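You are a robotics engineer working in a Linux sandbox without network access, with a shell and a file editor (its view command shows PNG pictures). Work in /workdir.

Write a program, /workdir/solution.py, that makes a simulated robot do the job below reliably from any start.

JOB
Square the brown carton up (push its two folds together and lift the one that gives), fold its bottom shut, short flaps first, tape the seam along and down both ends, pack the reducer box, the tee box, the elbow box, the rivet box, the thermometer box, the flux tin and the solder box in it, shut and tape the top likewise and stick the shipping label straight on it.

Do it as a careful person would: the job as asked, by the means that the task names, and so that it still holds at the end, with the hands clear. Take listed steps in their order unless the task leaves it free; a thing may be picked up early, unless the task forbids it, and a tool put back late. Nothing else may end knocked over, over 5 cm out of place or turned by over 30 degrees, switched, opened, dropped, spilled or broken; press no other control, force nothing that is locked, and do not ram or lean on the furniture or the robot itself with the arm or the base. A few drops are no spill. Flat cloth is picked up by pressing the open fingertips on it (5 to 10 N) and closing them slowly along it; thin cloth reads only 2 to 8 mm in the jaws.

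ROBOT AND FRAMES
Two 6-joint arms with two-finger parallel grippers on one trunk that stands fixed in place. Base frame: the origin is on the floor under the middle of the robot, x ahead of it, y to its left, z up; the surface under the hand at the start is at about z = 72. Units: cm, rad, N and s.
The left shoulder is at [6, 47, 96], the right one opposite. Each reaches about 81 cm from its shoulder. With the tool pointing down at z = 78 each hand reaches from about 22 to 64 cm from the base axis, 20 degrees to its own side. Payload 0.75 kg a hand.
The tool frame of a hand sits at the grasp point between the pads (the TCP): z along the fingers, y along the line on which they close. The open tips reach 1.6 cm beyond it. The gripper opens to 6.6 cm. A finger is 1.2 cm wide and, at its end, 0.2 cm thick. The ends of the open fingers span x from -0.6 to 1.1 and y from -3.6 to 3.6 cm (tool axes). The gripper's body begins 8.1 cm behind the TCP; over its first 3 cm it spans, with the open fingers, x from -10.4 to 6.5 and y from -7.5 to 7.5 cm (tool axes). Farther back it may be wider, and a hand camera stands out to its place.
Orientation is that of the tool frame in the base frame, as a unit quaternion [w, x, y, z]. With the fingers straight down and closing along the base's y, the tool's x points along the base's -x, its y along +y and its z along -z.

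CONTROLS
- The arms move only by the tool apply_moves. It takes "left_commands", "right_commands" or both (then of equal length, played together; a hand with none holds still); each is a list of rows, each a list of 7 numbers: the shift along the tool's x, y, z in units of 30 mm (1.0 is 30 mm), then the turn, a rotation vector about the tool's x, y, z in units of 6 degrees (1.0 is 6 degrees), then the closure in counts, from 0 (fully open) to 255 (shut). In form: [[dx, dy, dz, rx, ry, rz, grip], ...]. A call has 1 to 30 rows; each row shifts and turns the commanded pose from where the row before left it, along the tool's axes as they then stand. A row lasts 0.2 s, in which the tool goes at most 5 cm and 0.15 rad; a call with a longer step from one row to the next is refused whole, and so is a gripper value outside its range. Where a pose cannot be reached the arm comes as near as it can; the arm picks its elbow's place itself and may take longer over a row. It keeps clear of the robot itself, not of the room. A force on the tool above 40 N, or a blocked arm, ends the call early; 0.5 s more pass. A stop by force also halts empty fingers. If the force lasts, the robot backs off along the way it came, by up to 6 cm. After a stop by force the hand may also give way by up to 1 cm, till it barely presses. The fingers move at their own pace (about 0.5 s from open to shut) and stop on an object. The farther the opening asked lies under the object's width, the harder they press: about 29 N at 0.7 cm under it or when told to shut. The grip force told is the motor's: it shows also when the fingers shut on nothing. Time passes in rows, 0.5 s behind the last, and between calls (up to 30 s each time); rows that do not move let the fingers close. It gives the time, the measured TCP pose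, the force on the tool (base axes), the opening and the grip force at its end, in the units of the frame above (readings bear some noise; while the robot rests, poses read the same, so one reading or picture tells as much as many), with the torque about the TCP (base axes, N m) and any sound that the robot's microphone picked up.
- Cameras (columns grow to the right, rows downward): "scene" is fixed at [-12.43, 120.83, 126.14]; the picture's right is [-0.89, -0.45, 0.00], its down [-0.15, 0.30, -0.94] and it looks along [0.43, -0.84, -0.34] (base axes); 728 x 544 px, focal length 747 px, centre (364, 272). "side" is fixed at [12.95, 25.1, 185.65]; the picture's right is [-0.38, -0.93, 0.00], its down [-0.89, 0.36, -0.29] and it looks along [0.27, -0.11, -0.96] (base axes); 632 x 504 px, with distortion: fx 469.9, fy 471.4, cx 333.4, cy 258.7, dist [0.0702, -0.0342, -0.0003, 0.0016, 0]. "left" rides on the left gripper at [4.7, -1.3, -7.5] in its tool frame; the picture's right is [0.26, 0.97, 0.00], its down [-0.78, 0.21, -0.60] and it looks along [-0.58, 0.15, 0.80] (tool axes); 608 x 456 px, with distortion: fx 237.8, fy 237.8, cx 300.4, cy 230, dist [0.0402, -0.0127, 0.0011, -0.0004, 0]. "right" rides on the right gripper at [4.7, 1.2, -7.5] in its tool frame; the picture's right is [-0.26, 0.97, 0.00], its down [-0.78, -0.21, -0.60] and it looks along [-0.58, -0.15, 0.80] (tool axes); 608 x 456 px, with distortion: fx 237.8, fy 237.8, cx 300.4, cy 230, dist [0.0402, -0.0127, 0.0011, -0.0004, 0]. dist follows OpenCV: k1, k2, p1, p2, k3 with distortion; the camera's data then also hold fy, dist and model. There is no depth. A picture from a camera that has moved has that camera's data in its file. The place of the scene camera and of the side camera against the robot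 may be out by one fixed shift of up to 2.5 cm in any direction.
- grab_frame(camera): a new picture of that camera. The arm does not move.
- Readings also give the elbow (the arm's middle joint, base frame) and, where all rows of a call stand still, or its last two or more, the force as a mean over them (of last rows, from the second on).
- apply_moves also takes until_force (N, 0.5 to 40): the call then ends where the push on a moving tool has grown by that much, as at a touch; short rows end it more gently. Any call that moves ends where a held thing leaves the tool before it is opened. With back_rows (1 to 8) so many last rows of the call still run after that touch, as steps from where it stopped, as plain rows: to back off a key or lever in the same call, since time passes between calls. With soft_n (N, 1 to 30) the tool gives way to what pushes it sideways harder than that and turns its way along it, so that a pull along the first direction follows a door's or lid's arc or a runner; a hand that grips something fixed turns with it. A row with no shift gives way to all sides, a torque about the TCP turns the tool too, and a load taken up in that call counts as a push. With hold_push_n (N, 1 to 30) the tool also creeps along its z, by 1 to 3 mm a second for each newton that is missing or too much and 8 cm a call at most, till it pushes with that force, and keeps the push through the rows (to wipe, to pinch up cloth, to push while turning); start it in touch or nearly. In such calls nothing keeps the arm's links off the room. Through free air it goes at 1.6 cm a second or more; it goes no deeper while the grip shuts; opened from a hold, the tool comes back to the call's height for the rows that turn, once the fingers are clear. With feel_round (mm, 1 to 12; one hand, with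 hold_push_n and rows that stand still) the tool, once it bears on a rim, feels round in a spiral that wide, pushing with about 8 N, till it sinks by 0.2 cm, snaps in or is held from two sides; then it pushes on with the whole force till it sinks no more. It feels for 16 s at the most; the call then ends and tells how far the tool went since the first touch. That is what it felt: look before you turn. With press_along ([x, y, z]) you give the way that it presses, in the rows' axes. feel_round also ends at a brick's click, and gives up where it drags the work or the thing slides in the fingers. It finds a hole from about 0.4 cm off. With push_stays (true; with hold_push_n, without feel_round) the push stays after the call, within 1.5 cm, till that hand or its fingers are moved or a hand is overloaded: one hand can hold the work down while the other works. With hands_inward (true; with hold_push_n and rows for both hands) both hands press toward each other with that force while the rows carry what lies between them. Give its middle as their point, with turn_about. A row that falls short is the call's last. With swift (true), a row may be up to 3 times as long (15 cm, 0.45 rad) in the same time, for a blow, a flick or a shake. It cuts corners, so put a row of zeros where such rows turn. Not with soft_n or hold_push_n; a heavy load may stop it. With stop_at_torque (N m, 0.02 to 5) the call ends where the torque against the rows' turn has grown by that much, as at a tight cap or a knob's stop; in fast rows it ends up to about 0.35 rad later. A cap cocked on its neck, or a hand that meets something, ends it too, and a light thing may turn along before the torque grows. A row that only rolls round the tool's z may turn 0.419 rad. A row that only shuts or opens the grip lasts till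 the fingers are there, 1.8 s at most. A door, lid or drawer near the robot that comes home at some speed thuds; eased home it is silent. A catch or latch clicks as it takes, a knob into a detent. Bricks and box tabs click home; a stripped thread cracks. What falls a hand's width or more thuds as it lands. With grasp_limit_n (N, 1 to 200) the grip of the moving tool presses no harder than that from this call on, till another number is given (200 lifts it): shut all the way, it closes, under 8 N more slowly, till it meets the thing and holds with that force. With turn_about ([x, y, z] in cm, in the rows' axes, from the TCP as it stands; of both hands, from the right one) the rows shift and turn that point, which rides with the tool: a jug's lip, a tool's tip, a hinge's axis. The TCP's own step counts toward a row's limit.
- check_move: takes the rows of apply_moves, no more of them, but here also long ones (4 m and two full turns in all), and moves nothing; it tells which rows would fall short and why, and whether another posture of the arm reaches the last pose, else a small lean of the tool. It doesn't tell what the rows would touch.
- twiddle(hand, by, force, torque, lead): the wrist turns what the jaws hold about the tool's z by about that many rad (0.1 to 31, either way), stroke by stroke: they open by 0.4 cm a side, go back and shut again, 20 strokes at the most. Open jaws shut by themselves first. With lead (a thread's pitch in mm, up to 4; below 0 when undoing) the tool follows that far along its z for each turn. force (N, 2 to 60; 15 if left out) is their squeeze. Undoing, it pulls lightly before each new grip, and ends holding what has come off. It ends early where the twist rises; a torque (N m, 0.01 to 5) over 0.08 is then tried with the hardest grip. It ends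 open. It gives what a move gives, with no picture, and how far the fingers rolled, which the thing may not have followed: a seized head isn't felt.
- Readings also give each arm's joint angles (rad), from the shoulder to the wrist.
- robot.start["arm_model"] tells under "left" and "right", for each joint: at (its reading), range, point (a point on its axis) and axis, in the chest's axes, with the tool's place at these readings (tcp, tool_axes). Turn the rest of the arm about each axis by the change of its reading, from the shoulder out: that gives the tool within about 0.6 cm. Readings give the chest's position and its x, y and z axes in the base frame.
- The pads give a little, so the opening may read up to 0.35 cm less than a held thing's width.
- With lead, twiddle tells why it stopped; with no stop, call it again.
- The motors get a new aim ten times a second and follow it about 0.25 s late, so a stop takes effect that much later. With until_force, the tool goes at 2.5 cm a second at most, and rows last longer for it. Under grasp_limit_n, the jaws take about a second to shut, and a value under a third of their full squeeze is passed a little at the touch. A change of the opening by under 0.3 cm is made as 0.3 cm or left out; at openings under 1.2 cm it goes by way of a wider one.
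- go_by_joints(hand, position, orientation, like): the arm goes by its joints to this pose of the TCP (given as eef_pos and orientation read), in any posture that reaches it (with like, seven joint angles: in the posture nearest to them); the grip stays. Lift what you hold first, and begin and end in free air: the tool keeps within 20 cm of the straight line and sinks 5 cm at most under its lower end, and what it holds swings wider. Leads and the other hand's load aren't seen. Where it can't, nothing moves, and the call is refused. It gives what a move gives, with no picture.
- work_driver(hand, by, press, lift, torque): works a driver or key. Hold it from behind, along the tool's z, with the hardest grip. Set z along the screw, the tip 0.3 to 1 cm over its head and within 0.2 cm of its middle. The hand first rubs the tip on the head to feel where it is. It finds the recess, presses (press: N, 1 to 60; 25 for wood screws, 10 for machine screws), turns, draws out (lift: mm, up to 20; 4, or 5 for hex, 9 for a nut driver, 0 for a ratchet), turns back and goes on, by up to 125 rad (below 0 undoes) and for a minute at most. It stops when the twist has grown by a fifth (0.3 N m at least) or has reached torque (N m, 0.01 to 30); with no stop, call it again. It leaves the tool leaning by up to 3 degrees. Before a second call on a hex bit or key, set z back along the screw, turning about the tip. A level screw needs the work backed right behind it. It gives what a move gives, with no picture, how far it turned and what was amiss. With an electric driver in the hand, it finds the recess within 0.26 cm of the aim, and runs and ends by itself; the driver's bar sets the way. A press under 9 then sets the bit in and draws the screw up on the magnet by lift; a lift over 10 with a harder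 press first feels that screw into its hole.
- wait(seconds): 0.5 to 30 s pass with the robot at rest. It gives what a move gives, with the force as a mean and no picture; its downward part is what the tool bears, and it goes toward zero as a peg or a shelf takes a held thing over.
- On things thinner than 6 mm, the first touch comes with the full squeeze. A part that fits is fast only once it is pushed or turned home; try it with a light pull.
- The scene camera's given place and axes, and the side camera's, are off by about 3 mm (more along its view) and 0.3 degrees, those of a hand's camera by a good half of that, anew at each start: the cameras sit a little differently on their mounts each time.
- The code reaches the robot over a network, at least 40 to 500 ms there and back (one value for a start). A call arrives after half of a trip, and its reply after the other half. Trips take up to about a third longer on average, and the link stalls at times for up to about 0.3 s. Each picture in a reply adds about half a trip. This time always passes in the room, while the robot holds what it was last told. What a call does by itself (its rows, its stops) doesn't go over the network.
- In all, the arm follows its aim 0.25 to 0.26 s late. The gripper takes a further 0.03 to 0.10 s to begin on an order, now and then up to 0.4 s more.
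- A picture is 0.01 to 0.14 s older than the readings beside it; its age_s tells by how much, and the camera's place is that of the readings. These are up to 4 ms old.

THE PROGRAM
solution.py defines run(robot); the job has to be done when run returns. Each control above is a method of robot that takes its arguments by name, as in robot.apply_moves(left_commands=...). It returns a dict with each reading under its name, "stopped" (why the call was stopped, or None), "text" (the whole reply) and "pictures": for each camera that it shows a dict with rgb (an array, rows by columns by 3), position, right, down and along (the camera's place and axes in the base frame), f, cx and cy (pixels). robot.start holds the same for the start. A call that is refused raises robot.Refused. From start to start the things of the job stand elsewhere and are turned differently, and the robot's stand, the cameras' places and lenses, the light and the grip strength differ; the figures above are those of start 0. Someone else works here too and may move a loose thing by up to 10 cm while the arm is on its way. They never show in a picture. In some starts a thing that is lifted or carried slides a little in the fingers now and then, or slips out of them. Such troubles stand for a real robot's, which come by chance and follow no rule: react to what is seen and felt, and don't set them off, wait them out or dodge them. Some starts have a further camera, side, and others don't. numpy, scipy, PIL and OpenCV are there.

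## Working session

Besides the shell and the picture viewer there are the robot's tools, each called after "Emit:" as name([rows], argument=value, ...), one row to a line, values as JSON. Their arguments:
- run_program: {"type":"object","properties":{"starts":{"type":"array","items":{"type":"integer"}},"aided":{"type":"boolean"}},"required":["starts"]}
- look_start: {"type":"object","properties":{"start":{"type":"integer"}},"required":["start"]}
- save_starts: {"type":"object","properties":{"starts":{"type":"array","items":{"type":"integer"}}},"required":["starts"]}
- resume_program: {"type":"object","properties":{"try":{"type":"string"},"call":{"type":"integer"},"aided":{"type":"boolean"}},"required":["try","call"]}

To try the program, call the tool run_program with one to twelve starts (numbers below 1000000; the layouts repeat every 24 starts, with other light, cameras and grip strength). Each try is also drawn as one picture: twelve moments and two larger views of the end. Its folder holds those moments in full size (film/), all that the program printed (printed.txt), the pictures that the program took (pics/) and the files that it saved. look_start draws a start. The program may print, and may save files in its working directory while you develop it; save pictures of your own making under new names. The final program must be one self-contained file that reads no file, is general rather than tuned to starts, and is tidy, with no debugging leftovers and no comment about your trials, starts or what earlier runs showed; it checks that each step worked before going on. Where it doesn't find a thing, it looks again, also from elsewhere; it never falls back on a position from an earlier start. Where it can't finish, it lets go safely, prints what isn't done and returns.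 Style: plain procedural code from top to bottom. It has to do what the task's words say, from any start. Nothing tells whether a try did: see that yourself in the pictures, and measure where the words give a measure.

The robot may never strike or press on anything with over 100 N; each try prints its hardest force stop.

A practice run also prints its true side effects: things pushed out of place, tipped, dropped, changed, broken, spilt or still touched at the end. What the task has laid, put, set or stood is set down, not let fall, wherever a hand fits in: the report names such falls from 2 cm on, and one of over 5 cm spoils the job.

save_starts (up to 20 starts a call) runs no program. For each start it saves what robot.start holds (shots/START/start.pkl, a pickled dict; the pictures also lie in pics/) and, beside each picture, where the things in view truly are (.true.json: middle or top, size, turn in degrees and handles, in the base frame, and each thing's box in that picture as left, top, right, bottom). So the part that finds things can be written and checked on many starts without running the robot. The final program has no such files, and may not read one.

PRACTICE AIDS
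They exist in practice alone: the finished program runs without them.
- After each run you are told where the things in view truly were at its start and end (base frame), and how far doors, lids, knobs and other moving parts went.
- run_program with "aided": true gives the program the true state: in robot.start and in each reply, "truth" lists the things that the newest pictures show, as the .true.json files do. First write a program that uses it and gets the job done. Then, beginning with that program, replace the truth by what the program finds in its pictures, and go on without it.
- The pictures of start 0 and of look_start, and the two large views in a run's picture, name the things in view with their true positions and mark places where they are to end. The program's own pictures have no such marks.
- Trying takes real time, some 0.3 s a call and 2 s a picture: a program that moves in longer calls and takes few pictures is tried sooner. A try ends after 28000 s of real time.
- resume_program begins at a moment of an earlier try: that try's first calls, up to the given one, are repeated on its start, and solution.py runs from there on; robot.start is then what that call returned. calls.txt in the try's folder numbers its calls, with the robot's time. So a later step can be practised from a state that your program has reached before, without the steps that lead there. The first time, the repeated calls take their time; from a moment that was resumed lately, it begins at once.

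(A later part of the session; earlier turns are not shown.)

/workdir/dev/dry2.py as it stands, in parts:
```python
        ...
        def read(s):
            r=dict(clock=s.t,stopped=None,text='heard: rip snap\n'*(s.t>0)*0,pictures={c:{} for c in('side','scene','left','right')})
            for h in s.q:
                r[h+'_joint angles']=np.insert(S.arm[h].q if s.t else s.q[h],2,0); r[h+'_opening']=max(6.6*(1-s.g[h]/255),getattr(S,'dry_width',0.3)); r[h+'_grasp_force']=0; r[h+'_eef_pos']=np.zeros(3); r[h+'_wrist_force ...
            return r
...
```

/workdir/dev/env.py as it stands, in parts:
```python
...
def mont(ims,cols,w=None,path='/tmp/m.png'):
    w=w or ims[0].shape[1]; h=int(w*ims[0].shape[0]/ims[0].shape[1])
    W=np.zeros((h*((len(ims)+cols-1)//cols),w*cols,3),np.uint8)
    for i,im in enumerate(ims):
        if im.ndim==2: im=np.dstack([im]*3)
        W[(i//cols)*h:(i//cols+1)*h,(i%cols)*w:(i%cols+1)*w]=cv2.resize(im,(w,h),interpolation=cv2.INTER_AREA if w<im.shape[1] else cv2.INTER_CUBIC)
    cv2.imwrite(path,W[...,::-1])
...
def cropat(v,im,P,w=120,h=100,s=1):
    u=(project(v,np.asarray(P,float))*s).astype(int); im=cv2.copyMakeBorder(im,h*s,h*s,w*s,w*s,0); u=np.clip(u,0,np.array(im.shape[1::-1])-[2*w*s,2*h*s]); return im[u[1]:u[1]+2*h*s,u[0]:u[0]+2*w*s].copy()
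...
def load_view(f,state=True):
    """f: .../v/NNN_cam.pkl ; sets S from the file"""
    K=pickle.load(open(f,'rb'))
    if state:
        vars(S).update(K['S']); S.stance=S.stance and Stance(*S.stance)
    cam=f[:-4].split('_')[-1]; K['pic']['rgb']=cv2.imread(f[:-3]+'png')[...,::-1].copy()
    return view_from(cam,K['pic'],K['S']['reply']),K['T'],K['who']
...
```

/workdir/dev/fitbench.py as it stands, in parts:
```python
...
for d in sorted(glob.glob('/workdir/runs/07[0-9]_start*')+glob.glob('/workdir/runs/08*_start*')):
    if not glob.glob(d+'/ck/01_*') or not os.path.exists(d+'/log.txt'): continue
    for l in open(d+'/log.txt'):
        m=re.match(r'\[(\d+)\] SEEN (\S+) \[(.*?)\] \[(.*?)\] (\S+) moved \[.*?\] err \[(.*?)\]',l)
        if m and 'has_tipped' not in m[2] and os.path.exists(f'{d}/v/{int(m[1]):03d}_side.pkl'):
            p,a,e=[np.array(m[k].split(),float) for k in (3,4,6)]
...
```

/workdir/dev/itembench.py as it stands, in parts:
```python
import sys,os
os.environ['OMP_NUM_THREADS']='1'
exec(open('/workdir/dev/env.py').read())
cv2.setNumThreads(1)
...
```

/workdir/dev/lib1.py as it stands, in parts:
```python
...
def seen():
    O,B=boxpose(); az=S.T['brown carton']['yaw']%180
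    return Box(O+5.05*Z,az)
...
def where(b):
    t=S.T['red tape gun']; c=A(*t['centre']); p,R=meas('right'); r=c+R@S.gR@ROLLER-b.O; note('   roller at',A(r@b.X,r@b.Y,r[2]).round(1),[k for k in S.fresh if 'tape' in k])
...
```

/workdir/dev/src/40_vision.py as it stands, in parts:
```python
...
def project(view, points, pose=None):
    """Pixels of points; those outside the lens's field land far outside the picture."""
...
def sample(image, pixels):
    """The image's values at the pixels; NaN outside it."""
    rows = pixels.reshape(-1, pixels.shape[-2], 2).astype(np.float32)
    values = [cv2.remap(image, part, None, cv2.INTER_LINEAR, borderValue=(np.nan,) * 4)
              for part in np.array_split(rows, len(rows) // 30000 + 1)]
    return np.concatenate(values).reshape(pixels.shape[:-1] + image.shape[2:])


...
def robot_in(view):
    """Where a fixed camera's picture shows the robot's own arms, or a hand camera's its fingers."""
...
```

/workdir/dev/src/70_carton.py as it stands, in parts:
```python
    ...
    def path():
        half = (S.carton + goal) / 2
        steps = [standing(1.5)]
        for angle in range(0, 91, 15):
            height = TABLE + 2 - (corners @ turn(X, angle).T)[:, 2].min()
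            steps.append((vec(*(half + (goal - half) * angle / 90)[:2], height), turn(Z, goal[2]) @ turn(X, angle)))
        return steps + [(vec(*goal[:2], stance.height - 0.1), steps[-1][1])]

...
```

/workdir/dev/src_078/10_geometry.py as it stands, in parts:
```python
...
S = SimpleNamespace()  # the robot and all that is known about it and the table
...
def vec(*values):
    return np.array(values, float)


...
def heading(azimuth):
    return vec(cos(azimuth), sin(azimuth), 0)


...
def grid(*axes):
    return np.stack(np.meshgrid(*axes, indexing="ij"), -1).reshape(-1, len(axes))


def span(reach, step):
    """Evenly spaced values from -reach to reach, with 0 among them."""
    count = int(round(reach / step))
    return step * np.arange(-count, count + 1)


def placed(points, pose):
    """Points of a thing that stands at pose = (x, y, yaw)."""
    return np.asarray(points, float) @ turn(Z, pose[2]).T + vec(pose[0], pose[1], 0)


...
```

```bash
cd /workdir/dev; cat src/40_vision.py; cat devtools.py | head -150
```

```text
# ---------------------------------------------------------------- pictures

def view_from(camera, picture, reply):
    """A picture with its camera's pose and the images that the searches work on."""
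    view = SimpleNamespace(camera=camera, picture=picture, R=np.column_stack(
        [picture["right"], picture["down"], picture["along"]]), t=np.array(picture["position"], float))
    view.told, view.reply, view.background, view.nearest = (view.R, view.t), reply, 0, None
    if camera in HANDS:
        view.q = joints_in(reply, camera)
        p, R = tool_pose(camera, view.q)
        view.told = R.T @ view.R, R.T @ (view.t - p)
    view.R, view.t = camera_pose(view, S.errors[camera])
    red, green, blue = cv2.split(np.log(cv2.GaussianBlur(picture["rgb"].astype(np.float32), (0, 0), 1.0) + 4))
    view.light, view.warmth = (red + green + blue) / 3, red - blue
    view.green = green - 0.6 * red - 0.4 * blue
    sharp = np.log(picture["rgb"].astype(np.float32).mean(2) + 4)
    view.grain = cv2.GaussianBlur(np.abs(sharp - cv2.GaussianBlur(sharp, (0, 0), 1.2)), (0, 0), 0.9)
    dark = (picture["rgb"].max(2) < 55).astype(np.uint8)
    view.dark = cv2.dilate(dark, np.ones((5, 5), np.uint8)) > 0
    return view


def look(camera):
    return view_from(camera, S.robot.grab_frame(camera=camera)["pictures"][camera], S.reply)


def camera_pose(view, error, play=0):
    """Where a camera truly is, given its turn and shift on its mount and, for a hand, the tool's error."""
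    R, t = view.told[0] @ rotation(error[:3]), view.told[1] + error[3:6]
    if view.camera not in HANDS:
        return R, t
    p, tool = tool_pose(view.camera, view.q + joint_offsets(view.camera, error) + play)
    return tool @ R, p + tool @ t


def project(view, points, pose=None):
    """Pixels of points; those outside the lens's field land far outside the picture."""
    R, t = pose or (view.R, view.t)
    local = (points - t) @ R
    depth = np.maximum(local[..., 2], 1e-3)
    x, y = local[..., 0] / depth, local[..., 1] / depth
    c = view.picture
    k1, k2, p1, p2, k3 = c.get("dist", np.zeros(5))
    r2 = np.minimum(x * x + y * y, 3.0)
    gain = 1 + r2 * (k1 + r2 * (k2 + r2 * k3))
    u = x * gain + 2 * p1 * x * y + p2 * (r2 + 2 * x * x)
    v = y * gain + 2 * p2 * x * y + p1 * (r2 + 2 * y * y)
    pixels = np.stack([c["f"] * u + c["cx"], c.get("fy", c["f"]) * v + c["cy"]], -1)
    return np.where(local[..., 2:] > 1, np.clip(pixels, -5000, 5000), -5000)


def sample(image, pixels):
    """The image's values at the pixels; NaN outside it."""
    rows = pixels.reshape(-1, pixels.shape[-2], 2).astype(np.float32)
    values = [cv2.remap(image, part, None, cv2.INTER_LINEAR, borderValue=(np.nan,) * 4)
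              for part in np.array_split(rows, len(rows) // 30000 + 1)]
    return np.concatenate(values).reshape(pixels.shape[:-1] + image.shape[2:])


def across(view, points, tangents, pose=None):
    """Pixels of points on edges, and unit vectors across these edges in the picture."""
    pixels = project(view, points, pose)
    along = project(view, points + 0.1 * tangents, pose) - pixels
    normals = np.stack([-along[..., 1], along[..., 0]], -1)
    return pixels, normals / (np.linalg.norm(normals, axis=-1, keepdims=True) + 1e-9)


def line(a, b, spacing=1.0):
    """Rows along an edge, short of its ends: point, tangent, and the side on which card lies if that is known."""
    a, b = np.asarray(a, float), np.asarray(b, float)
    count = max(2, int(round(norm(b - a) / spacing)))
    return np.array([np.r_[a + (b - a) * (i + 0.5) / count, unit(b - a), 0] for i in range(count)])


def edges_at(edges, pose):
    return placed(edges[:, :3], pose), edges[:, 3:6] @ turn(Z, pose[2]).T


def slopes(image):
    return [cv2.Sobel(image.astype(np.float32), -1, *order, scale=1 / 8) for order in ((1, 0), (0, 1))]


def fine_slopes(view):
    """The slopes of light, warmth and green, without those of soft shadows."""
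    images = view.light, 0.6 * view.warmth, 1.5 * view.green
    return np.array([slopes(image - cv2.GaussianBlur(image, (0, 0), 3)) for image in images])


def edge_image(view, blur):
    """Per pixel: the doubled direction across its edge, as long as that edge is clear, and the way into card.

    Edges that the view shares with its background don't count, and the robot's arms give NaN.
    """
    slope = fine_slopes(view)
    dx, dy = slope[:, 0], slope[:, 1]
    strength, change = (cv2.dilate((part ** 2).sum((0, 1)), np.ones((5, 5), np.uint8))
                        for part in (slope, slope - view.background))
    edges = np.dstack([(dx * dx - dy * dy).sum(0), 2 * (dx * dy).sum(0)]) / (strength[..., None] + 0.02 ** 2)
    _, warmth, green = S.wood[view.camera]
    card = np.clip((view.green - green) / 0.04, 0, 1) * np.clip((view.warmth - warmth + 0.25) / 0.15, 0, 1)
    image = np.dstack([edges * np.hypot(1, 1.3 * blur), np.dstack(slopes(card)) * 2.5 * np.hypot(1.5, blur)])
    image = cv2.GaussianBlur(np.float32(image * np.minimum(1, change / (strength + 1e-9))[..., None]), (0, 0), blur)
    return np.where(robot_in(view)[..., None], np.float32("nan"), image)


def block_faces(low, high):
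    """The top and the sides of a block, each as a corner and two sides."""
    low, high = vec(*low), vec(*high)
    dx, dy, dz = np.diag(high - low)
    return [(high, -dx, -dy), (high, -dx, -dz), (high, -dy, -dz), (low, dx, dz), (low, dy, dz)]


def rims(faces, spacing=1.0):
    sides = [(a, a + step) for o, u, v in faces for a, step in ((o, u), (o, v), (o + u, v), (o + v, u))]
    return np.unique(np.vstack([line(a, b, spacing) for a, b in sides]).round(2), axis=0)


def ring(middle, radius, spacing=0.7):
    corners = [vec(*middle) + radius * heading(a) for a in np.linspace(0, 360, int(np.pi * radius / spacing) + 1)]
    return np.vstack([line(a, b, spacing) for a, b in zip(corners, corners[1:])])


def hidden(points, faces, eye, margin):
    """Whether the eye's ray to each point meets a face at least the margin before it."""
    rays = points - eye
    met = np.zeros(len(points), bool)
    for o, u, v in faces:
        to_face = np.linalg.inv(np.column_stack([u, v, unit(np.cross(u, v))]))
        start, step = to_face @ (eye - o), rays @ to_face.T
        share = -start[2] / (step[:, 2] + 1e-9)
        inside = (np.abs(start[:2] + share[:, None] * step[:, :2] - 0.5) < 0.51).all(1)
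        met |= inside & (share > 0) & ((1 - share) * np.linalg.norm(rays, axis=1) > margin)
    return met


def in_sight(edges, faces, eye):
    return edges[~hidden(edges[:, :3], faces, eye, 0.7)]


def card_edges(edges, faces, eye):
    """The edges in sight of a thing of card, with the side on which it lies for those that outline it."""
    edges = in_sight(edges, faces, eye)
    side = np.cross(edges[:, :3] - eye, edges[:, 3:6])
    side *= 0.6 / (np.linalg.norm(side, axis=1, keepdims=True) + 1e-9)
    edges[:, 6] = np.subtract(*[1.0 * hidden(edges[:, :3] + way * side, faces, eye, -99) for way in (1, -1)])
    return edges


def search(views, parts_for, pose, reach, swing, step):
    """Tries poses round the given one for the best fit of a thing's edges to the pictures.

    parts_for(eye) lists the thing's parts as seen from there, each as a list of the shapes it may take.
    Returns the pose, the number of each part's shape, and the share of the edges that was seen.
    """
    shifts = grid(span(reach, step), span(reach, step), [0])
    sights = []
    for view in views:
        parts = parts_for((view.t - vec(pose[0], pose[1], 0)) @ turn(Z, pose[2]))
        shapes = [shape for part in parts for shape in part]
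        edges = np.vstack(shapes)
        points, tangents = edges_at(edges, pose)
        rays = (points - view.t) / np.linalg.norm(points - view.t, axis=1, keepdims=True)
        broadside = np.linalg.norm(np.cross(rays, tangents), axis=1, keepdims=True)
        owner = broadside * np.repeat(np.eye(len(shapes)), [len(shape) for shape in shapes], 0)
        blur = 0.5 + 0.4 * step * view.picture["f"] / norm(view.t - vec(pose[0], pose[1], TABLE))
        sights.append((view, edges, owner, edge_image(view, blur)))
    cuts = np.cumsum([len(part) for part in parts])[:-1]
    best = (-np.inf,)
    for yaw in pose[2] + span(swing, 4 * step):
        score, count = 0, 0
        for view, edges, owner, image in sights:
            points, tangents = edges_at(edges, (pose[0], pose[1], yaw))
            nx, ny = across(view, points, tangents)[1].T
            seen = sample(image, project(view, points + shifts[:, None]))
            edge = np.maximum(seen[..., 0] * (nx * nx - ny * ny) + seen[..., 1] * 2 * nx * ny, 0)
            outline = np.clip((seen[..., 2] * nx + seen[..., 3] * ny) * edges[:, 6], -0.2, 1)
            score = score + np.nan_to_num(edge + outline - 0.15) @ owner
            count = count + np.isfinite(edge[len(edge) // 2]) @ owner
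        scores = np.split(score, cuts, 1)
        total = sum(part.max(1) for part in scores)
        i = total.argmax()
        if total[i] > best[0]:
            chosen = [int(part[i].argmax()) for part in scores]
            share = 0.15 + total[i] / max(1, sum(part[k] for part, k in zip(np.split(count, cuts), chosen)))
            best = (total[i], vec(pose[0] + shifts[i, 0], pose[1] + shifts[i, 1], yaw), chosen, float(share))
    return best[1:]


def locate(views, edges_for, pose, reach=1.5, swing=6):
    """The pose of a rigid thing near the given one, and the share of its edges that was seen."""
    pose = search(views, lambda eye: [[edges_for(eye)]], pose, reach, swing, 0.3)[0]
    pose, _, share = search(views, lambda eye: [[edges_for(eye)]], pose, 0.4, min(swing, 2), 0.1)
    return pose, share


def silhouette(view, points):
    """1 where the picture shows the convex body with these corners."""
    mask = np.zeros(view.light.shape, np.uint8)
    cv2.fillConvexPoly(mask, cv2.convexHull(np.int32(16 * project(view, points))), 255, cv2.LINE_AA, 4)
    return mask / np.float32(255)


def robot_in(view):
    """Where a fixed camera's picture shows the robot's own arms, or a hand camera's its fingers."""
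    bodies = []
    for hand in [view.camera] if view.camera in HANDS else HANDS:
        q = joints_in(view.reply, hand) + joint_offsets(hand, S.errors[hand])
        p, R = tool_pose(hand, q)
        fingers = finger_points(view.reply[hand + "_opening"] + 0.01)
        parts = [fingers[side * fingers[:, 1] > 0] for side in (1, -1)]
        if hand != view.camera:
            parts += [block_points(low - vec(1, 1, 1), high + vec(1, 1, 1)) for low, high in HAND_PARTS[hand]]
            joints = SHOULDER[hand], elbow_of(hand, q), p - HAND_LENGTH * R[:, 2]
            bodies += [np.vstack([a + 3.5 * CORNERS, b + 3.5 * CORNERS]) for a, b in zip(joints, joints[1:])]
        bodies += [p + part @ R.T for part in parts]
    return cv2.dilate(sum(silhouette(view, body) for body in bodies), np.ones((7, 7))) > 0

# ---- development only
import pickle,glob,os,time,sys
np.set_printoptions(precision=1,suppress=True,linewidth=200,legacy='1.25')
DEV=SimpleNamespace(n=0,move=0,clock=0,T={},fresh=[],first=0,pic=0,t0=time.process_time(),dry=False)
def note(*a):
    with open('log.txt','a') as f: print(' '.join(' '.join(map(str,a)).replace('[ ','[').replace('. ',' ').replace('.]',']').split()).replace('[ ','['),file=f)
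class Spy:
    def __init__(s,r): s.r=r; s.start=r.start; s.Refused=r.Refused; s.take(r.start)
    def take(s,g):
        if g.get('truth'):
            DEV.fresh=[t['name'].replace('brown carton ','') for t in g['truth']]; DEV.T.update(zip(DEV.fresh,g['truth']))
    def __getattr__(s,k):
        def f(**a):
            DEV.n+=1; g=getattr(s.r,k)(**a); s.take(g)
            if 'clock' in g: DEV.move,DEV.clock=DEV.n,g['clock']
            if k=='grab_frame' and not DEV.dry:
                c=a['camera']; DEV.pic+=1; os.makedirs('v',exist_ok=True); P=dict(g['pictures'][c]); cv2.imwrite(f'v/{DEV.n:03d}_{c}.png',P.pop('rgb')[...,::-1])
                pickle.dump(dict(pic=P,T={k:DEV.T[k] for k in DEV.fresh},S={**state_of(),'background':0},who=callers()),open(f'v/{DEV.n:03d}_{c}.pkl','wb'))
            return g
        return f
def state_of():
    d={k:v for k,v in vars(S).items() if k!='robot'}; d['reply']={k:v for k,v in S.reply.items() if k not in('pictures','truth','arm_model')}; d.pop('view',0)
    d['stance']=S.stance and tuple(S.stance); d['arm']={h:SimpleNamespace(**{**vars(a),'put_back':None}) for h,a in S.arm.items()}; return d
def callers():
    f=sys._getframe(); out=[]
    while f: out.append((f.f_code.co_name,f.f_lineno)); f=f.f_back
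    skip=('go_by_joints','callers','f','report','play','audit','move','travel','settle','set_fingers','flip_wrist','look','overview','peek','roll','see_carton','confirm_carton','compare_carton','run','<module>','<listcomp>')
    names=[n for n,l in out]; out=[o for o in out[:names.index('run') if 'run' in names else None] if o[0] not in skip]
    return f'{out[0][0]}:{out[0][1]}' if out else ''
def report(rows):
    s=f"[{DEV.n} {S.reply['clock']:.0f}] {callers()}"
    for h in rows:
        m,a=measured(h),aimed(h); s+=f" {h[0]} p{m.p} d{m.p-a.p} a{np.degrees(norm(rotvec_of(m.R@a.R.T))):.0f} F{np.round(S.reply[h+'_wrist_force'])} o{opening_of(h):.2f}"+(f" tz{100*m.R[:,2]@S.reply[h+'_wrist_torque']:.0f}" if len(S.arm[h].load)>1 else '')
    if S.reply['stopped']: s+=' STOP '+S.reply['stopped'][11:110]
    for l in S.reply['text'].split('\n'):
        if 'out of reach' in l: s+=' SHORT '+l[:5]+l[57:170]
        if 'heard' in l: s+=' '+l
    note(s)
def audit(rows):
    if not S.things: return
    n=max(map(len,rows.values())); P={h:[Aim(*tool_pose(h,rows[h][min(i,len(rows[h])-1)].q)) if h in rows else aimed(h) for i in range(n)] for h in HANDS}
    for h,v in rows.items():
        pts=hand_points(h,v[-1].opening); o=HANDS[h=='left']; Q=np.array([r.q for r in v])-joint_offsets(h,S.errors[h]); m=np.minimum(Q-LOWEST,HIGHEST-Q)
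        if m.min()<0.02: note(f'   LIMIT {callers()} {h} joint {m.min(0).argmin()+1} {m.min():.2f}')
        if np.abs(Q[:,4]).min()<0.1 and len(Q)>1: note(f'   SINGULAR {callers()} {h} {np.abs(Q[:,4]).min():.2f}')
        if Q[:,2].min()<0.3: note(f'   STRETCH {callers()} {h} {Q[:,2].min():.2f}')
        W=np.array([a.p-HAND_LENGTH*a.R[:,2] for a in P[h]]); w=gap_to_block(W,(-40,-65,0),(17,65,83))
        if w.min()<6: note(f'   BODY {callers()} {h}',W[w.argmin()],round(w.min(),1))
        G={k:room(pts,P[h],blocks_of([k])).min() for k in S.things if k!='carton'}; G['fixed']=room(pts,P[h],surroundings(S.things)[1:]).min()
        G['hand']=min(room(pts,[a],hand_blocks(o,b))[0] for a,b in zip(P[h],P[o]))
        for k,g in G.items():
            if g<0.3 and not(k=='fixed' and S.arm[h].load and g>-4.5) and not(k=='label feeder' and g>-0.2 and 'label' in callers()) and not(k=='tape board' and 'gun' in callers()) and not(k=='tape gun' and callers().startswith('take_gun')) and not(k in ITEMS and g<-1.2 and callers().startswith('pack')): note(f'   CLEAR {callers()} {h} {k} {g:.1f}')
def true_carton():
    T,F=DEV.T,DEV.fresh
    if 'brown carton' not in T: return None
    c=T['brown carton']; C=vec(*c['centre']); ex=heading(c['yaw']); O=None
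    if 'back wall' in F and 'brown carton' in F: O=(C+vec(*T['back wall']['centre']))/2
    elif 'left wall' in F and 'right wall' in F: O=(vec(*T['left wall']['centre'])+vec(*T['right wall']['centre']))/2
    elif 'left wall' in F: O=vec(*T['left wall']['centre'])+12.175*ex
    elif 'right wall' in F: O=vec(*T['right wall']['centre'])-12.175*ex
    return O,c['yaw']%180
def truth_line():
    return ' '.join(f"{k.replace(' flap','').replace('bottom','b').replace('top','t')}={DEV.T[k]['now']:.0f}" for k in sorted(DEV.fresh) if 'now' in DEV.T[k] and abs(DEV.T[k]['now'])>1.5 and k not in('back wall','right wall'))
def peek(*cams):
    for c in cams: S.robot.grab_frame(camera=c)
    if DEV.fresh: note(f'   [{DEV.n}] truth',true_carton(),truth_line())
def compare_carton(pose,angles,share):
    t=true_carton() if DEV.fresh else None
    note(f'   [{DEV.n}] SEEN {callers()}',pose,np.round(angles),f'{share:.2f} moved',pose-S.carton,*(('err',vec(*(pose-t[0])[:2],wrap(pose[2]-t[1],180)),'z',round(t[0][2],2),truth_line()) if t and t[0] is not None else ()))
def compare_things():
    s=f'   [{DEV.n}] THINGS'
    for k,p in S.things.items():
        t=DEV.T.get({'carton':'brown carton','tape gun':'red tape gun','label feeder':'shipping label'}.get(k,k))
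        if t and (k=='carton' or DEV.n<30):
            c=vec(*t['centre'])+8.5*heading(t['yaw'])*(k=='carton'); s+=f" {k.split()[0]}{vec(*(p-c)[:2],wrap(p[2]-t['yaw']-90*(k=='label feeder'),180))}"
    note(s,'missing',[k for k in ITEMS if k not in S.things])
def compare_grip(x):
    s=f'   [{DEV.n}] GRIP'
    if 'red tape gun' in DEV.fresh:
        t=DEV.T['red tape gun']; m=measured('right'); c=(vec(*t['centre'])-m.p)@m.R; d=(vec(*t['centre'])-t['handles'][0])@m.R
        s+=f" true centre {c} pivot {-np.degrees(np.arctan2(d[2],d[0])):.0f} twist {np.degrees(np.arctan2(d[1],d[0]))+10.9:.1f}"
    note(s,'seen centre',gun_in_hand(S.seat).p,'x',x,'seat',S.seat); true_roller(True)
def true_roller(have=False):
    if DEV.dry or not have or 'red tape gun' not in DEV.fresh: return
    t=DEV.T['red tape gun']; c=vec(*t['centre']); d=unit(c-t['handles'][0]); R=measured('right').R
    n=unit(np.cross(d,-R[:,1])); a=np.arctan2(1.8,9.3); w=np.cross(n,d); u=d*np.cos(a)-w*np.sin(a); v=np.cross(n,u); r=c+14.2*u-5.1*v
    T=true_carton()
    if T and T[0] is not None: note('   TRUE roller',(r-T[0]-5.05*Z)@turn(Z,T[1]),'model',gun_point(ROLLER))
def probe():
    if DEV.dry or not DEV.T: return
    S.robot.grab_frame(camera='right')
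    if 'red tape gun' in DEV.fresh:
        t=DEV.T['red tape gun']; d=(vec(*t['centre'])-t['handles'][0])@measured('right').R
        note('   PROBE twist',round(np.degrees(np.arctan2(d[1],d[0]))+10.9,1),'felt',round(S.seat[1],1),'pivot',round(-np.degrees(np.arctan2(d[2],d[0])))); true_roller(True)
def compare_gun(p):
    if 'red tape gun' in DEV.fresh: t=DEV.T['red tape gun']; note('   gun err',p-vec(*t['centre'][:2],t['yaw']))
def compare_item(k,p):
    if k in DEV.fresh: t=DEV.T[k]; note('   item err',k,vec(*(p[:2]-t['centre'][:2]),wrap(p[2]-t['yaw'],180)))
def compare_packed(k):
    if DEV.T and not DEV.dry:
        peek('left'); note('   PACKED',[(n.split()[0],in_carton(vec(*DEV.T[n]['centre'])),round(wrap(DEV.T[n]['yaw']-S.carton[2],180)),round(DEV.T[n].get('tilt',0))) for n in ITEMS if n in DEV.fresh and n not in S.things][-3:])
def true_label():
    if 'shipping label' in DEV.fresh:
        t=DEV.T['shipping label']; note('   LABEL',in_carton(vec(*t['centre'])),'yaw',round(wrap(t['yaw']+90-true_carton()[1],180),1),'tilt',t.get('tilt'))
def checkpoint(number,words):
    if number==0 and S.robot.start['clock']>0:
        r=S.robot.start
        for f in sorted(glob.glob('/workdir/runs/*/ck/*.pkl'),key=os.path.getmtime)[::-1]:
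            if f.endswith(f"_{r['clock']:.1f}.pkl"):
                K=pickle.load(open(f,'rb'))
                if np.abs(np.subtract(K['S']['reply']['left_eef_pos'],r['left_eef_pos'])).max()<0.5:
                    vars(S).update(K['S']); S.stance=S.stance and Stance(*S.stance); DEV.first,DEV.n,DEV.T=K['number'],K['move'],K['T']; DEV.move,DEV.clock=DEV.n,r['clock']
                    DEV.first=[w for w,_ in STEPS].index(K['words']) if K['words']!='end' else K['number']; note('RESUMED',f); break
        else: raise SystemExit('no checkpoint')
    if number<DEV.first: return False
    note(f'CHECKPOINT {number} {words} call {DEV.move} cpu {time.process_time()-DEV.t0:.0f}')
    if not DEV.dry:
        os.makedirs('ck',exist_ok=True); pickle.dump(dict(S=state_of(),number=number,words=words,move=DEV.move,T=DEV.T),open(f'ck/{number:02d}_{DEV.move}_{DEV.clock:.1f}.pkl','wb'))
    return number<STOP_AT
```

```bash
cd /workdir/dev; cat > stancebench.py <<'E'
import sys,os,re
os.environ['OMP_NUM_THREADS']='1'
exec(open('/workdir/dev/env.py').read())
def note(*a): pass
ims=[]
for d in sorted(glob.glob('/workdir/runs/0[78][0-9]_start*')):
    if not os.path.exists(d+'/log.txt'): continue
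    cp=0; seen=set()
    for l in open(d+'/log.txt'):
        m=re.match(r'CHECKPOINT (\d+)',l)
        if m: cp=int(m[1])
        m=re.match(r'\[(\d+)\] SEEN (\S+) \[(.*?)\] \[(.*?)\] (\S+) moved \[.*?\] err \[(.*?)\] z (\S+)',l)
        if m and cp in(6,7,8) and os.path.exists(f'{d}/v/{int(m[1]):03d}_side.pkl'):
            p,a,e=[np.array(m[k].split(),float) for k in (3,4,6)]; z=round(float(m[7]))
            if (z,m[2].split(':')[0]) in seen or abs(e[0])>7 or m[2].startswith('push_round:1459'): continue
            seen.add((z,m[2].split(':')[0]))
            v,T,_=load_view(f'{d}/v/{int(m[1]):03d}_side.pkl'); true=p-e
            if z==81: true[:2]-=4.1*heading(true[2]+90)[:2]*-1
            G=grid(span(9,0.5),span(6,0.25),[90]).reshape(37,49,3)
            L,W=[sample(np.where(robot_in(v),np.float32('nan'),im),project(v,placed(G,true))) for im in (v.light,v.warmth)]
            w=np.nanmedian(W,0); tape=np.convolve(w,np.r_[[-1/12]*6,[0]*4,[1/13]*13,[0]*4,[-1/12]*6],'valid').max()
            print(d[-11:],m[1],m[2].split(':')[0],z,'light %.2f spread %.2f tape %.2f'%(np.nanmedian(L)-S.wood['side'][0],np.nanpercentile(L,90)-np.nanpercentile(L,10),tape))
            ims.append(cropat(v,v.picture['rgb'],vec(*true[:2],88),100,100))
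mont(ims[:60],10,150)
E
python3 stancebench.py | sort -k4,4n -k6,6n
```

```text
079_start31 283 has_tipped 77 light -0.72 spread 0.70 tape 0.05
079_start31 299 carry_round 77 light -0.71 spread 0.70 tape 0.05
079_start27 224 spread_long_flaps 77 light -0.56 spread 0.28 tape nan
/078_start7 285 spread_long_flaps 77 light -0.51 spread 0.33 tape nan
079_start35 209 has_tipped 77 light -0.49 spread 0.75 tape 0.02
079_start35 225 carry_round 77 light -0.48 spread 0.76 tape 0.02
079_start40 233 spread_long_flaps 77 light -0.48 spread 0.41 tape nan
078_start16 215 spread_long_flaps 77 light -0.46 spread 0.38 tape nan
078_start20 211 spread_long_flaps 77 light -0.38 spread 0.49 tape nan
079_start27 218 has_tipped 77 light -0.35 spread 0.77 tape -0.01
/078_start7 280 has_tipped 77 light -0.33 spread 0.57 tape -0.00
078_start20 204 has_tipped 77 light -0.31 spread 0.65 tape -0.00
079_start40 227 has_tipped 77 light -0.26 spread 0.46 tape -0.00
078_start16 209 has_tipped 77 light -0.22 spread 0.50 tape -0.01
079_start35 231 has_tipped 81 light -0.01 spread 1.77 tape 0.12
/078_start7 271 has_tipped 81 light 0.03 spread 0.03 tape 0.00
079_start27 209 has_tipped 81 light 0.03 spread 0.05 tape 0.00
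079_start31 261 has_tipped 81 light 0.03 spread 0.03 tape 0.00
079_start31 277 carry_round 81 light 0.03 spread 0.03 tape 0.00
/078_start7 274 carry_round 81 light 0.04 spread 0.03 tape 0.00
079_start27 212 carry_round 81 light 0.04 spread 0.05 tape 0.01
078_start16 200 has_tipped 81 light 0.07 spread 0.02 tape -0.00
078_start16 203 carry_round 81 light 0.07 spread 0.02 tape -0.00
078_start20 195 has_tipped 81 light 0.07 spread 0.03 tape 0.00
078_start20 198 carry_round 81 light 0.07 spread 0.03 tape 0.00
079_start40 218 has_tipped 81 light 0.07 spread 0.03 tape 0.00
079_start40 221 carry_round 81 light 0.07 spread 0.04 tape -0.00
070_start16 91 turn_for_taping 86 light -0.53 spread 0.56 tape nan
079_start35 260 spread_long_flaps 86 light -0.31 spread 0.15 tape nan
079_start31 376 spread_long_flaps 86 light -0.21 spread 0.00 tape nan
070_start15 89 turn_for_taping 86 light -0.11 spread 0.23 tape nan
070_start15 105 fold_near_flap 86 light -0.09 spread 1.11 tape 0.04
079_start27 199 push_round 86 light -0.01 spread 0.25 tape 0.46
079_start27 203 carry_round 86 light -0.00 spread 0.25 tape 0.47
/078_start7 246 carry_round 86 light 0.02 spread 0.18 tape 0.04
079_start35 199 push_round 86 light 0.02 spread 0.10 tape 0.14
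079_start35 203 carry_round 86 light 0.02 spread 0.10 tape 0.13
079_start35 253 has_tipped 86 light 0.02 spread 0.12 tape 0.17
/078_start7 260 has_tipped 86 light 0.03 spread 0.21 tape 0.12
078_start20 188 carry_round 86 light 0.04 spread 0.19 tape 0.36
079_start31 251 push_round 86 light 0.05 spread 0.26 tape 0.02
079_start31 255 carry_round 86 light 0.05 spread 0.25 tape 0.02
079_start31 371 has_tipped 86 light 0.05 spread 0.23 tape 0.04
078_start11 193 carry_round 86 light 0.06 spread 0.10 tape 0.10
078_start11 208 has_tipped 86 light 0.06 spread 0.12 tape 0.06
078_start16 193 carry_round 86 light 0.06 spread 0.18 tape -0.00
079_start40 208 push_round 86 light 0.06 spread 0.10 tape 0.12
079_start40 212 carry_round 86 light 0.06 spread 0.10 tape 0.11/workdir/dev/stancebench.py:21: RuntimeWarning: All-NaN slice encountered
  w=np.nanmedian(W,0); tape=np.convolve(w,np.r_[[-1/12]*6,[0]*4,[1/13]*13,[0]*4,[-1/12]*6],'valid').max()
```

View /tmp/m.png

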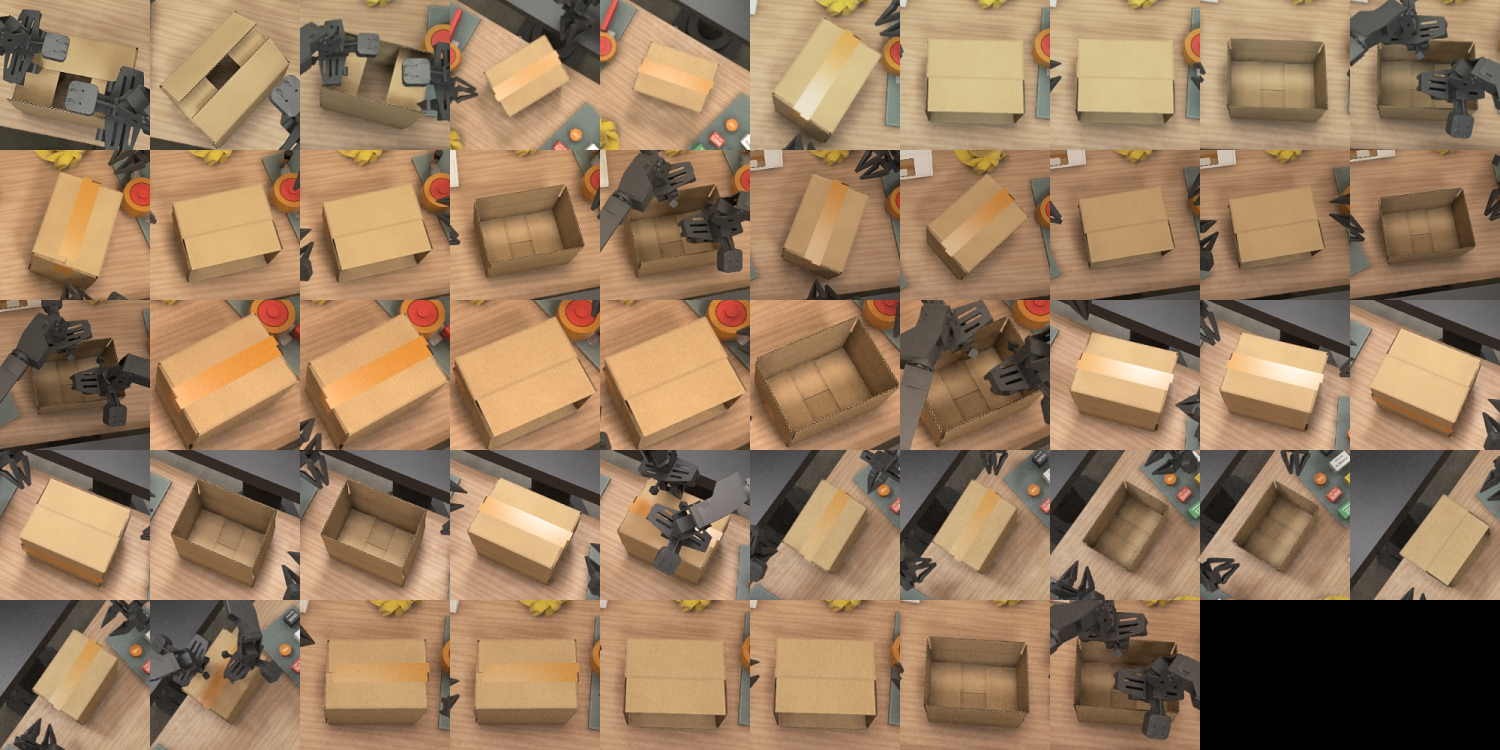

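```bash
cd /workdir; for s in 40 27; do echo == $s; awk '/CHECKPOINT 16/,/CHECKPOINT 17/' runs/079_start$s/log.txt | grep -v "stand_back\|park" | cut -c1-200 | head -44; done
```

```text
== 40
CHECKPOINT 16 fold the short top flaps and the far one call 356 cpu 66
[358 643] fold_short_flaps:1602 r p[37.1 -14 93.2] d[-0.2 -0.4 -0.3] a1 F[-4 -4 -0] o0.00
[359 647] fold_short_flaps:1606 l p[39.3 21.8 93.9] d[0.3 0.2 0.4] a0 F[-1 -1 2] o0.00
[360] SEEN fold_short_flaps:1609 [38.1 4.1 87.4] [0 0 -10 -10] 0.57 moved [0 0.1 0 ] err [0.5 -0.4 -0.6] z 77.2 back t=-8 front t=-9 left wall=88
[361 648] fold_short_flaps:1611 r p[37.4 -11.6 90 ] d[0 -0.2 -0.1] a0 F[-3 -4 1] o0.00 l p[39.1 19.8 90.1] d[0.3 0.2 -0 ] a0 F[1 -0 2] o0.00
[362 653] fold_short_flaps:1614 l p[38.8 11.3 81.8] d[0.3 -0.3 0.1] a1 F[-3 1 4] o0.00 r p[37.9 -3 87.2] d[0.1 0 -0.1] a1 F[-2 -6 3] o0.00
[363 655] fold_short_flaps:1615 l p[37.1 15 88.2] d[0 -0 0] a0 F[0 -0 2] o6.54
[364 658] fold_short_flaps:1617 l p[37.3 14.1 82.6] d[0.3 0.4 -0.3] a1 F[-4 4 2] o6.54
[365 660] fold_short_flaps:1619 r p[37.6 -2.5 82.6] d[-0.2 0.4 0.2] a1 F[0 3 5] o0.00
[366 662] fold_short_flaps:1621 r p[46.5 -4.1 94.2] d[0 -0 -0.2] a0 F[-8 -6 -1] o4.96
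[367] SEEN fold_short_flaps:1623 [37.5 4.8 88.2] [90 48 -10 -10] 0.56 moved [-0.6 0.7 0.8] err [-0.1 0.4 0.2] z 77.2 back t=-8 front t=-9 left b=90 left t=91 left wall=88 right t=52
[368 664] fold_far_flap:1640 r p[45.5 -2.9 87.7] d[-0 0 -0.2] a1 F[-8 -8 -1] o3.97
[369 665] fold_far_flap:1642 r p[45.6 -2.8 87.7] d[0.1 0 -0.3] a0 F[7 7 1] o3.97
[370 666] fold_far_flap:1642 r p[45.5 -3.1 87.4] d[0 -0.2 -0.6] a1 F[9 10 -1] o3.97
[371 668] fold_far_flap:1643 r p[45.6 -2.9 84.1] d[0 0 0.3] a0 F[2 3 6] o2.54
[372 669] fold_far_flap:1644 r p[45.9 -3 84 ] d[-0.1 -0.1 0.2] a0 F[-10 -10 6] o0.26
[373 671] fold_far_flap:1646 r p[44.3 -3.6 86 ] d[-0.6 -0.7 2.6] a32 F[-6 -11 2] o0.27 STOP row 8 (right hand): the force on the tool passed its limit at 45 N (the readings are from after the
TROUBLE fold the short top flaps and the far one stopped in row 8 (right hand): the force on the tool passed its limit at 45 N (the readings are from after the stop); the commanded pose is now the mea
[375] truth (array([37.8, 4 , 78.2]), 84.0) front t=7 left b=90 left t=91 left wall=88 right t=77
[382] SEEN fold_first_flaps:1670 [37.2 3.7 82.2] [92 52 2 -10] 0.62 moved [-0.3 -1.1 -6 ] err [-0.1 -0.1 0.2] z 77.2 left t=91 left wall=88
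[383 686] fold_short_flaps:1602 r p[35.1 -13.4 93.5] d[0.4 0.4 0 ] a1 F[-4 -4 0] o0.00
[384 689] fold_short_flaps:1608 l p[37.1 15 91.2] d[-0.1 -0.1 0.1] a0 F[-3 4 -0] o6.54
[385] SEEN fold_short_flaps:1609 [37.2 3.9 81.8] [92 52 2 -10] 0.57 moved [0 0.2 -0.4] err [-0.1 0.1 -0.2] z 77.2 back t=-7 front t=2 left t=91 left wall=88 right t=52
[386 690] fold_short_flaps:1611 r p[35.3 -11.3 90.1] d[0.3 0.1 -0 ] a0 F[-4 -4 1] o0.00 l p[37.2 15.2 88.2] d[-0.1 -0.1 0.1] a0 F[0 -1 3] o6.54
[387 692] fold_short_flaps:1617 l p[37.4 14.1 82.6] d[0.4 0.4 -0.3] a1 F[-5 4 3] o6.54
[388 697] fold_short_flaps:1619 r p[36.6 -2.5 83.6] d[0.4 0.5 1.2] a1 F[-2 1 13] o0.00
[389 700] fold_short_flaps:1621 r p[45 -5.3 94.4] d[0.3 -0.3 0.1] a1 F[-6 -6 -1] o4.94
[390] SEEN fold_short_flaps:1623 [37.2 3.7 82.2] [90 82 2 -10] 0.55 moved [0 -0.2 0.4] err [-0.2 0 0.2] z 77.2 back t=-7 front t=2 left b=90 left t=91 left wall=88
[391 704] fold_far_flap:1640 r p[44.7 -4.9 88.1] d[0.3 -0.2 0.1] a1 F[-6 -7 0] o3.95
[392 706] fold_far_flap:1642 r p[44.7 -4.9 87.9] d[0.4 -0.1 -0.1] a0 F[6 8 0] o3.95
[393 706] fold_far_flap:1642 r p[44.4 -4.8 87.7] d[0 -0.1 -0.3] a1 F[8 9 -0] o3.95
[394 708] fold_far_flap:1643 r p[44.3 -4.6 84.1] d[-0.1 0.1 0.3] a1 F[1 0 8] o2.54
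[395 709] fold_far_flap:1644 r p[44.5 -4.8 84 ] d[-0.3 0.1 0.2] a0 F[-6 -6 5] o0.24
[396 713] fold_far_flap:1646 r p[43.4 -4.5 83.6] d[-0.3 0.2 0.2] a2 F[-1 1 5] o0.30
[397 714] fold_far_flap:1649 l p[37.3 14.2 93.9] d[0.2 0 -0.2] a0 F[1 -1 -4] o6.54
[398 717] fold_far_flap:1650 l p[42.6 11.4 93.3] d[0.3 -0.2 0.2] a1 F[-4 3 1] o0.00
[399 719] fold_far_flap:1651 l p[42 11.5 88.9] d[-0 -0.1 0.3] a1 F[-1 2 11] o0.00
[400] truth (array([37.8, 3.4, 77.2]), 80.0) front t=50 left t=89 left wall=88 right b=90 right t=88
[401 721] fold_far_flap:1653 r p[43.5 -4.7 84 ] d[0.2 -0.1 0.2] a1 F[5 8 -4] o1.30
[403] truth (array([37.7, 3.3, 77.2]), 80.0) front t=52 left t=89 left wall=88 right b=90 right t=88
[404 722] fold_far_flap:1657 r p[41.1 -5.4 84.7] d[0 -0.2 -0.7] a1 F[3 8 -10] o2.64
[406] truth (array([36.3, 3.3, 77.2]), 73.0) front t=53 left t=89 left wall=88 right b=90 right t=88
[407 723] fold_far_flap:1657 r p[39.8 -5.8 86.2] d[0.2 -0.4 -0.4] a1 F[3 8 -5] o4.06
[409] truth (array([36.2, 3.3, 77.2]), 72.0) back t=-7 front t=54 left t=89 left wall=88 right t=87
== 27
CHECKPOINT 16 fold the short top flaps and the far one call 312 cpu 46
[314 608] fold_short_flaps:1602 r p[36.5 -12.6 93.3] d[0 -0.1 -0.2] a0 F[-4 -3 0] o0.00
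[315 612] fold_short_flaps:1606 l p[37.9 22.8 93.5] d[-0.2 0 0 ] a0 F[2 0 4] o0.00
[316] SEEN fold_short_flaps:1609 [37.3 5.1 86.9] [0 0 -10 -10] 0.68 moved [0 0 -0.4] err [0.1 0.1 0.9] z 77.2 back t=-8 front t=-10 left wall=88
[317 613] fold_short_flaps:1611 r p[36.6 -10.4 90.1] d[0.1 -0.1 -0 ] a0 F[-4 -4 1] o0.00 l p[37.9 20.8 90.1] d[-0.3 0.2 -0 ] a1 F[-1 2 1] o0.00
[318 618] fold_short_flaps:1614 l p[37.8 12.1 81.9] d[0.1 -0.5 0.3] a1 F[-2 -1 4] o0.00 r p[37 -1.8 87.4] d[0.1 0.1 0.1] a0 F[-4 -7 3] o0.00
[319 620] fold_short_flaps:1615 l p[36.5 16.1 88.1] d[0.1 -0 -0.1] a0 F[0 0 3] o6.59
[320 623] fold_short_flaps:1617 l p[36.6 15.2 82.7] d[0.3 0.4 -0.2] a1 F[-4 4 3] o6.59
[321 625] fold_short_flaps:1619 r p[36.8 -1.3 83 ] d[-0.1 0.5 0.6] a1 F[-2 0 4] o0.00
[322 628] fold_short_flaps:1621 r p[45.7 -3.3 94.2] d[0.1 -0.1 -0.2] a0 F[-7 -7 -1] o4.97
[323] SEEN fold_short_flaps:1623 [37.3 5.4 86.5] [90 50 -10 -10] 0.76 moved [0 0.2 -0.4] err [0.1 0.3 0.5] z 77.2 back t=-8 front t=-10 left b=90 left t=90 left wall=88 right t=49
[324 630] fold_far_flap:1640 r p[45.1 -2.7 88 ] d[0 -0.2 0 ] a0 F[-8 -8 -1] o3.96
[325 632] fold_far_flap:1643 r p[45.2 -2.3 83.8] d[0 0.2 0 ] a0 F[3 2 8] o2.59
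[326 633] fold_far_flap:1644 r p[45.3 -2.3 83.8] d[-0.2 0.2 0 ] a1 F[-10 -9 6] o0.29
[327 635] fold_far_flap:1646 r p[43.6 -2.9 85.5] d[-0.8 -0.5 2.1] a31 F[-6 -10 4] o0.25 STOP row 8 (right hand): the force on the tool passed its limit at 50 N (the readings are from after the
TROUBLE fold the short top flaps and the far one stopped in row 8 (right hand): the force on the tool passed its limit at 50 N (the readings are from after the stop); the commanded pose is now the mea
[329] truth (array([37 , 4.6, 78.1]), 83.0) front t=8 left b=90 left t=90 left wall=88 right t=78
[336] SEEN fold_first_flaps:1670 [36.9 4.6 81.1] [88 52 4 -10] 0.67 moved [-0.4 -0.8 -5.4] err [0.5 0 1.1] z 77.2 left t=90 left wall=88
[337 652] fold_short_flaps:1602 r p[34.2 -12.4 93.8] d[-0 0.4 0.3] a1 F[-4 -4 0] o0.00
[338 654] fold_short_flaps:1608 l p[37.4 15.9 91 ] d[0.2 -0.1 -0.1] a1 F[-4 4 1] o6.59
[339] SEEN fold_short_flaps:1609 [36.9 4.6 81.5] [88 52 4 -10] 0.68 moved [0 0 0.4] err [0.5 0 1.5] z 77.2 back t=-8 left t=90 left wall=88 right t=49
[340 656] fold_short_flaps:1611 r p[34.5 -10.1 90.4] d[-0.1 0.6 0.3] a1 F[-4 -4 0] o0.00 l p[37.2 16 88.2] d[0.1 -0 0 ] a0 F[1 -0 3] o6.59
[341 658] fold_short_flaps:1617 l p[37.3 14.8 82.7] d[0.5 0.5 -0.1] a1 F[-3 6 5] o6.59
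[342 662] fold_short_flaps:1619 r p[36.2 -1.6 83.7] d[0.3 0.7 1.3] a1 F[-5 -3 13] o0.00
[343 665] fold_short_flaps:1621 r p[44.5 -4.6 94.5] d[0.2 -0.2 0.2] a0 F[-3 -2 1] o5.00
[344] SEEN fold_short_flaps:1623 [37 4 80.9] [90 52 4 -10] 0.69 moved [0.1 -0.6 -0.6] err [0.6 0.1 1.9] z 77.2 back t=-8 left b=90 left t=90 left wall=88 right t=49
[345 667] fold_far_flap:1640 r p[44.4 -4.7 88.3] d[0.4 -0.1 0.3] a0 F[-7 -7 -2] o4.00
[346 668] fold_far_flap:1642 r p[44.2 -4.4 88 ] d[0.1 0.1 0 ] a0 F[1 -0 2] o4.00
[347 670] fold_far_flap:1643 r p[44 -4.3 83.9] d[-0.1 0.2 0.1] a0 F[2 2 6] o2.59
[348 672] fold_far_flap:1644 r p[44 -4.3 83.9] d[-0.5 0.4 0.1] a1 F[-8 -7 4] o0.22
[349 675] fold_far_flap:1646 r p[43 -3.9 83.4] d[-0.4 0.5 -0 ] a1 F[-1 2 7] o0.29
[350 677] fold_far_flap:1649 l p[37.2 14.5 93.9] d[-0 -0 -0.2] a0 F[1 -1 -4] o6.59
[351 680] fold_far_flap:1650 l p[42.5 11.7 93.2] d[0.1 -0.1 0.2] a1 F[-4 1 2] o0.00
[352 682] fold_far_flap:1651 l p[42.1 11.8 88.8] d[0 -0.1 0.2] a0 F[-1 -0 12] o0.00
[353] truth (array([37.1, 3.8, 77.2]), 79.0) front t=49 left t=89 left wall=88 right b=90 right t=89
[354 683] fold_far_flap:1653 r p[43.1 -4.1 83.8] d[0.1 0.3 0 ] a1 F[4 6 -3] o1.40
[356] truth (array([37.1, 3.8, 77.2]), 79.0) front t=53 left t=89 left wall=88 right b=90 right t=89
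[357 685] fold_far_flap:1657 r p[41 -4.7 85.3] d[0.2 0.2 -0.2] a1 F[4 6 -5] o2.63
[359] truth (array([36.8, 3.9, 77.2]), 78.0) front t=53 left t=89 left wall=88 right b=90 right t=86
[360 687] fold_far_flap:1657 r p[39.5 -5 86.4] d[0.2 0.2 -0.2] a1 F[3 7 -4] o4.03
[362] truth (array([36.8, 3.9, 77.2]), 78.0) front t=53 left t=89 left wall=88 right b=90 right t=86
[363 690] fold_far_flap:1658 r p[37.5 -15.7 94.4] d[0 -0 -0.3] a1 F[2 -0 -4] o4.03
[364 694] hold_near_flap:1630 r p[26.2 -2 95 ] d[-0.2 -0.1 0 ] a0 F[0 2 2] o5.04
[365] SEEN hold_near_flap:1631 [36.9 3.9 77.9] [90 90 54 -10] 0.58 moved [-0.1 -0.1 -3 ] err [0.1 0 -0.1] z 77.2 back t=-7 front t=54 left b=90 left t=89 left wall=88 right t=86
```

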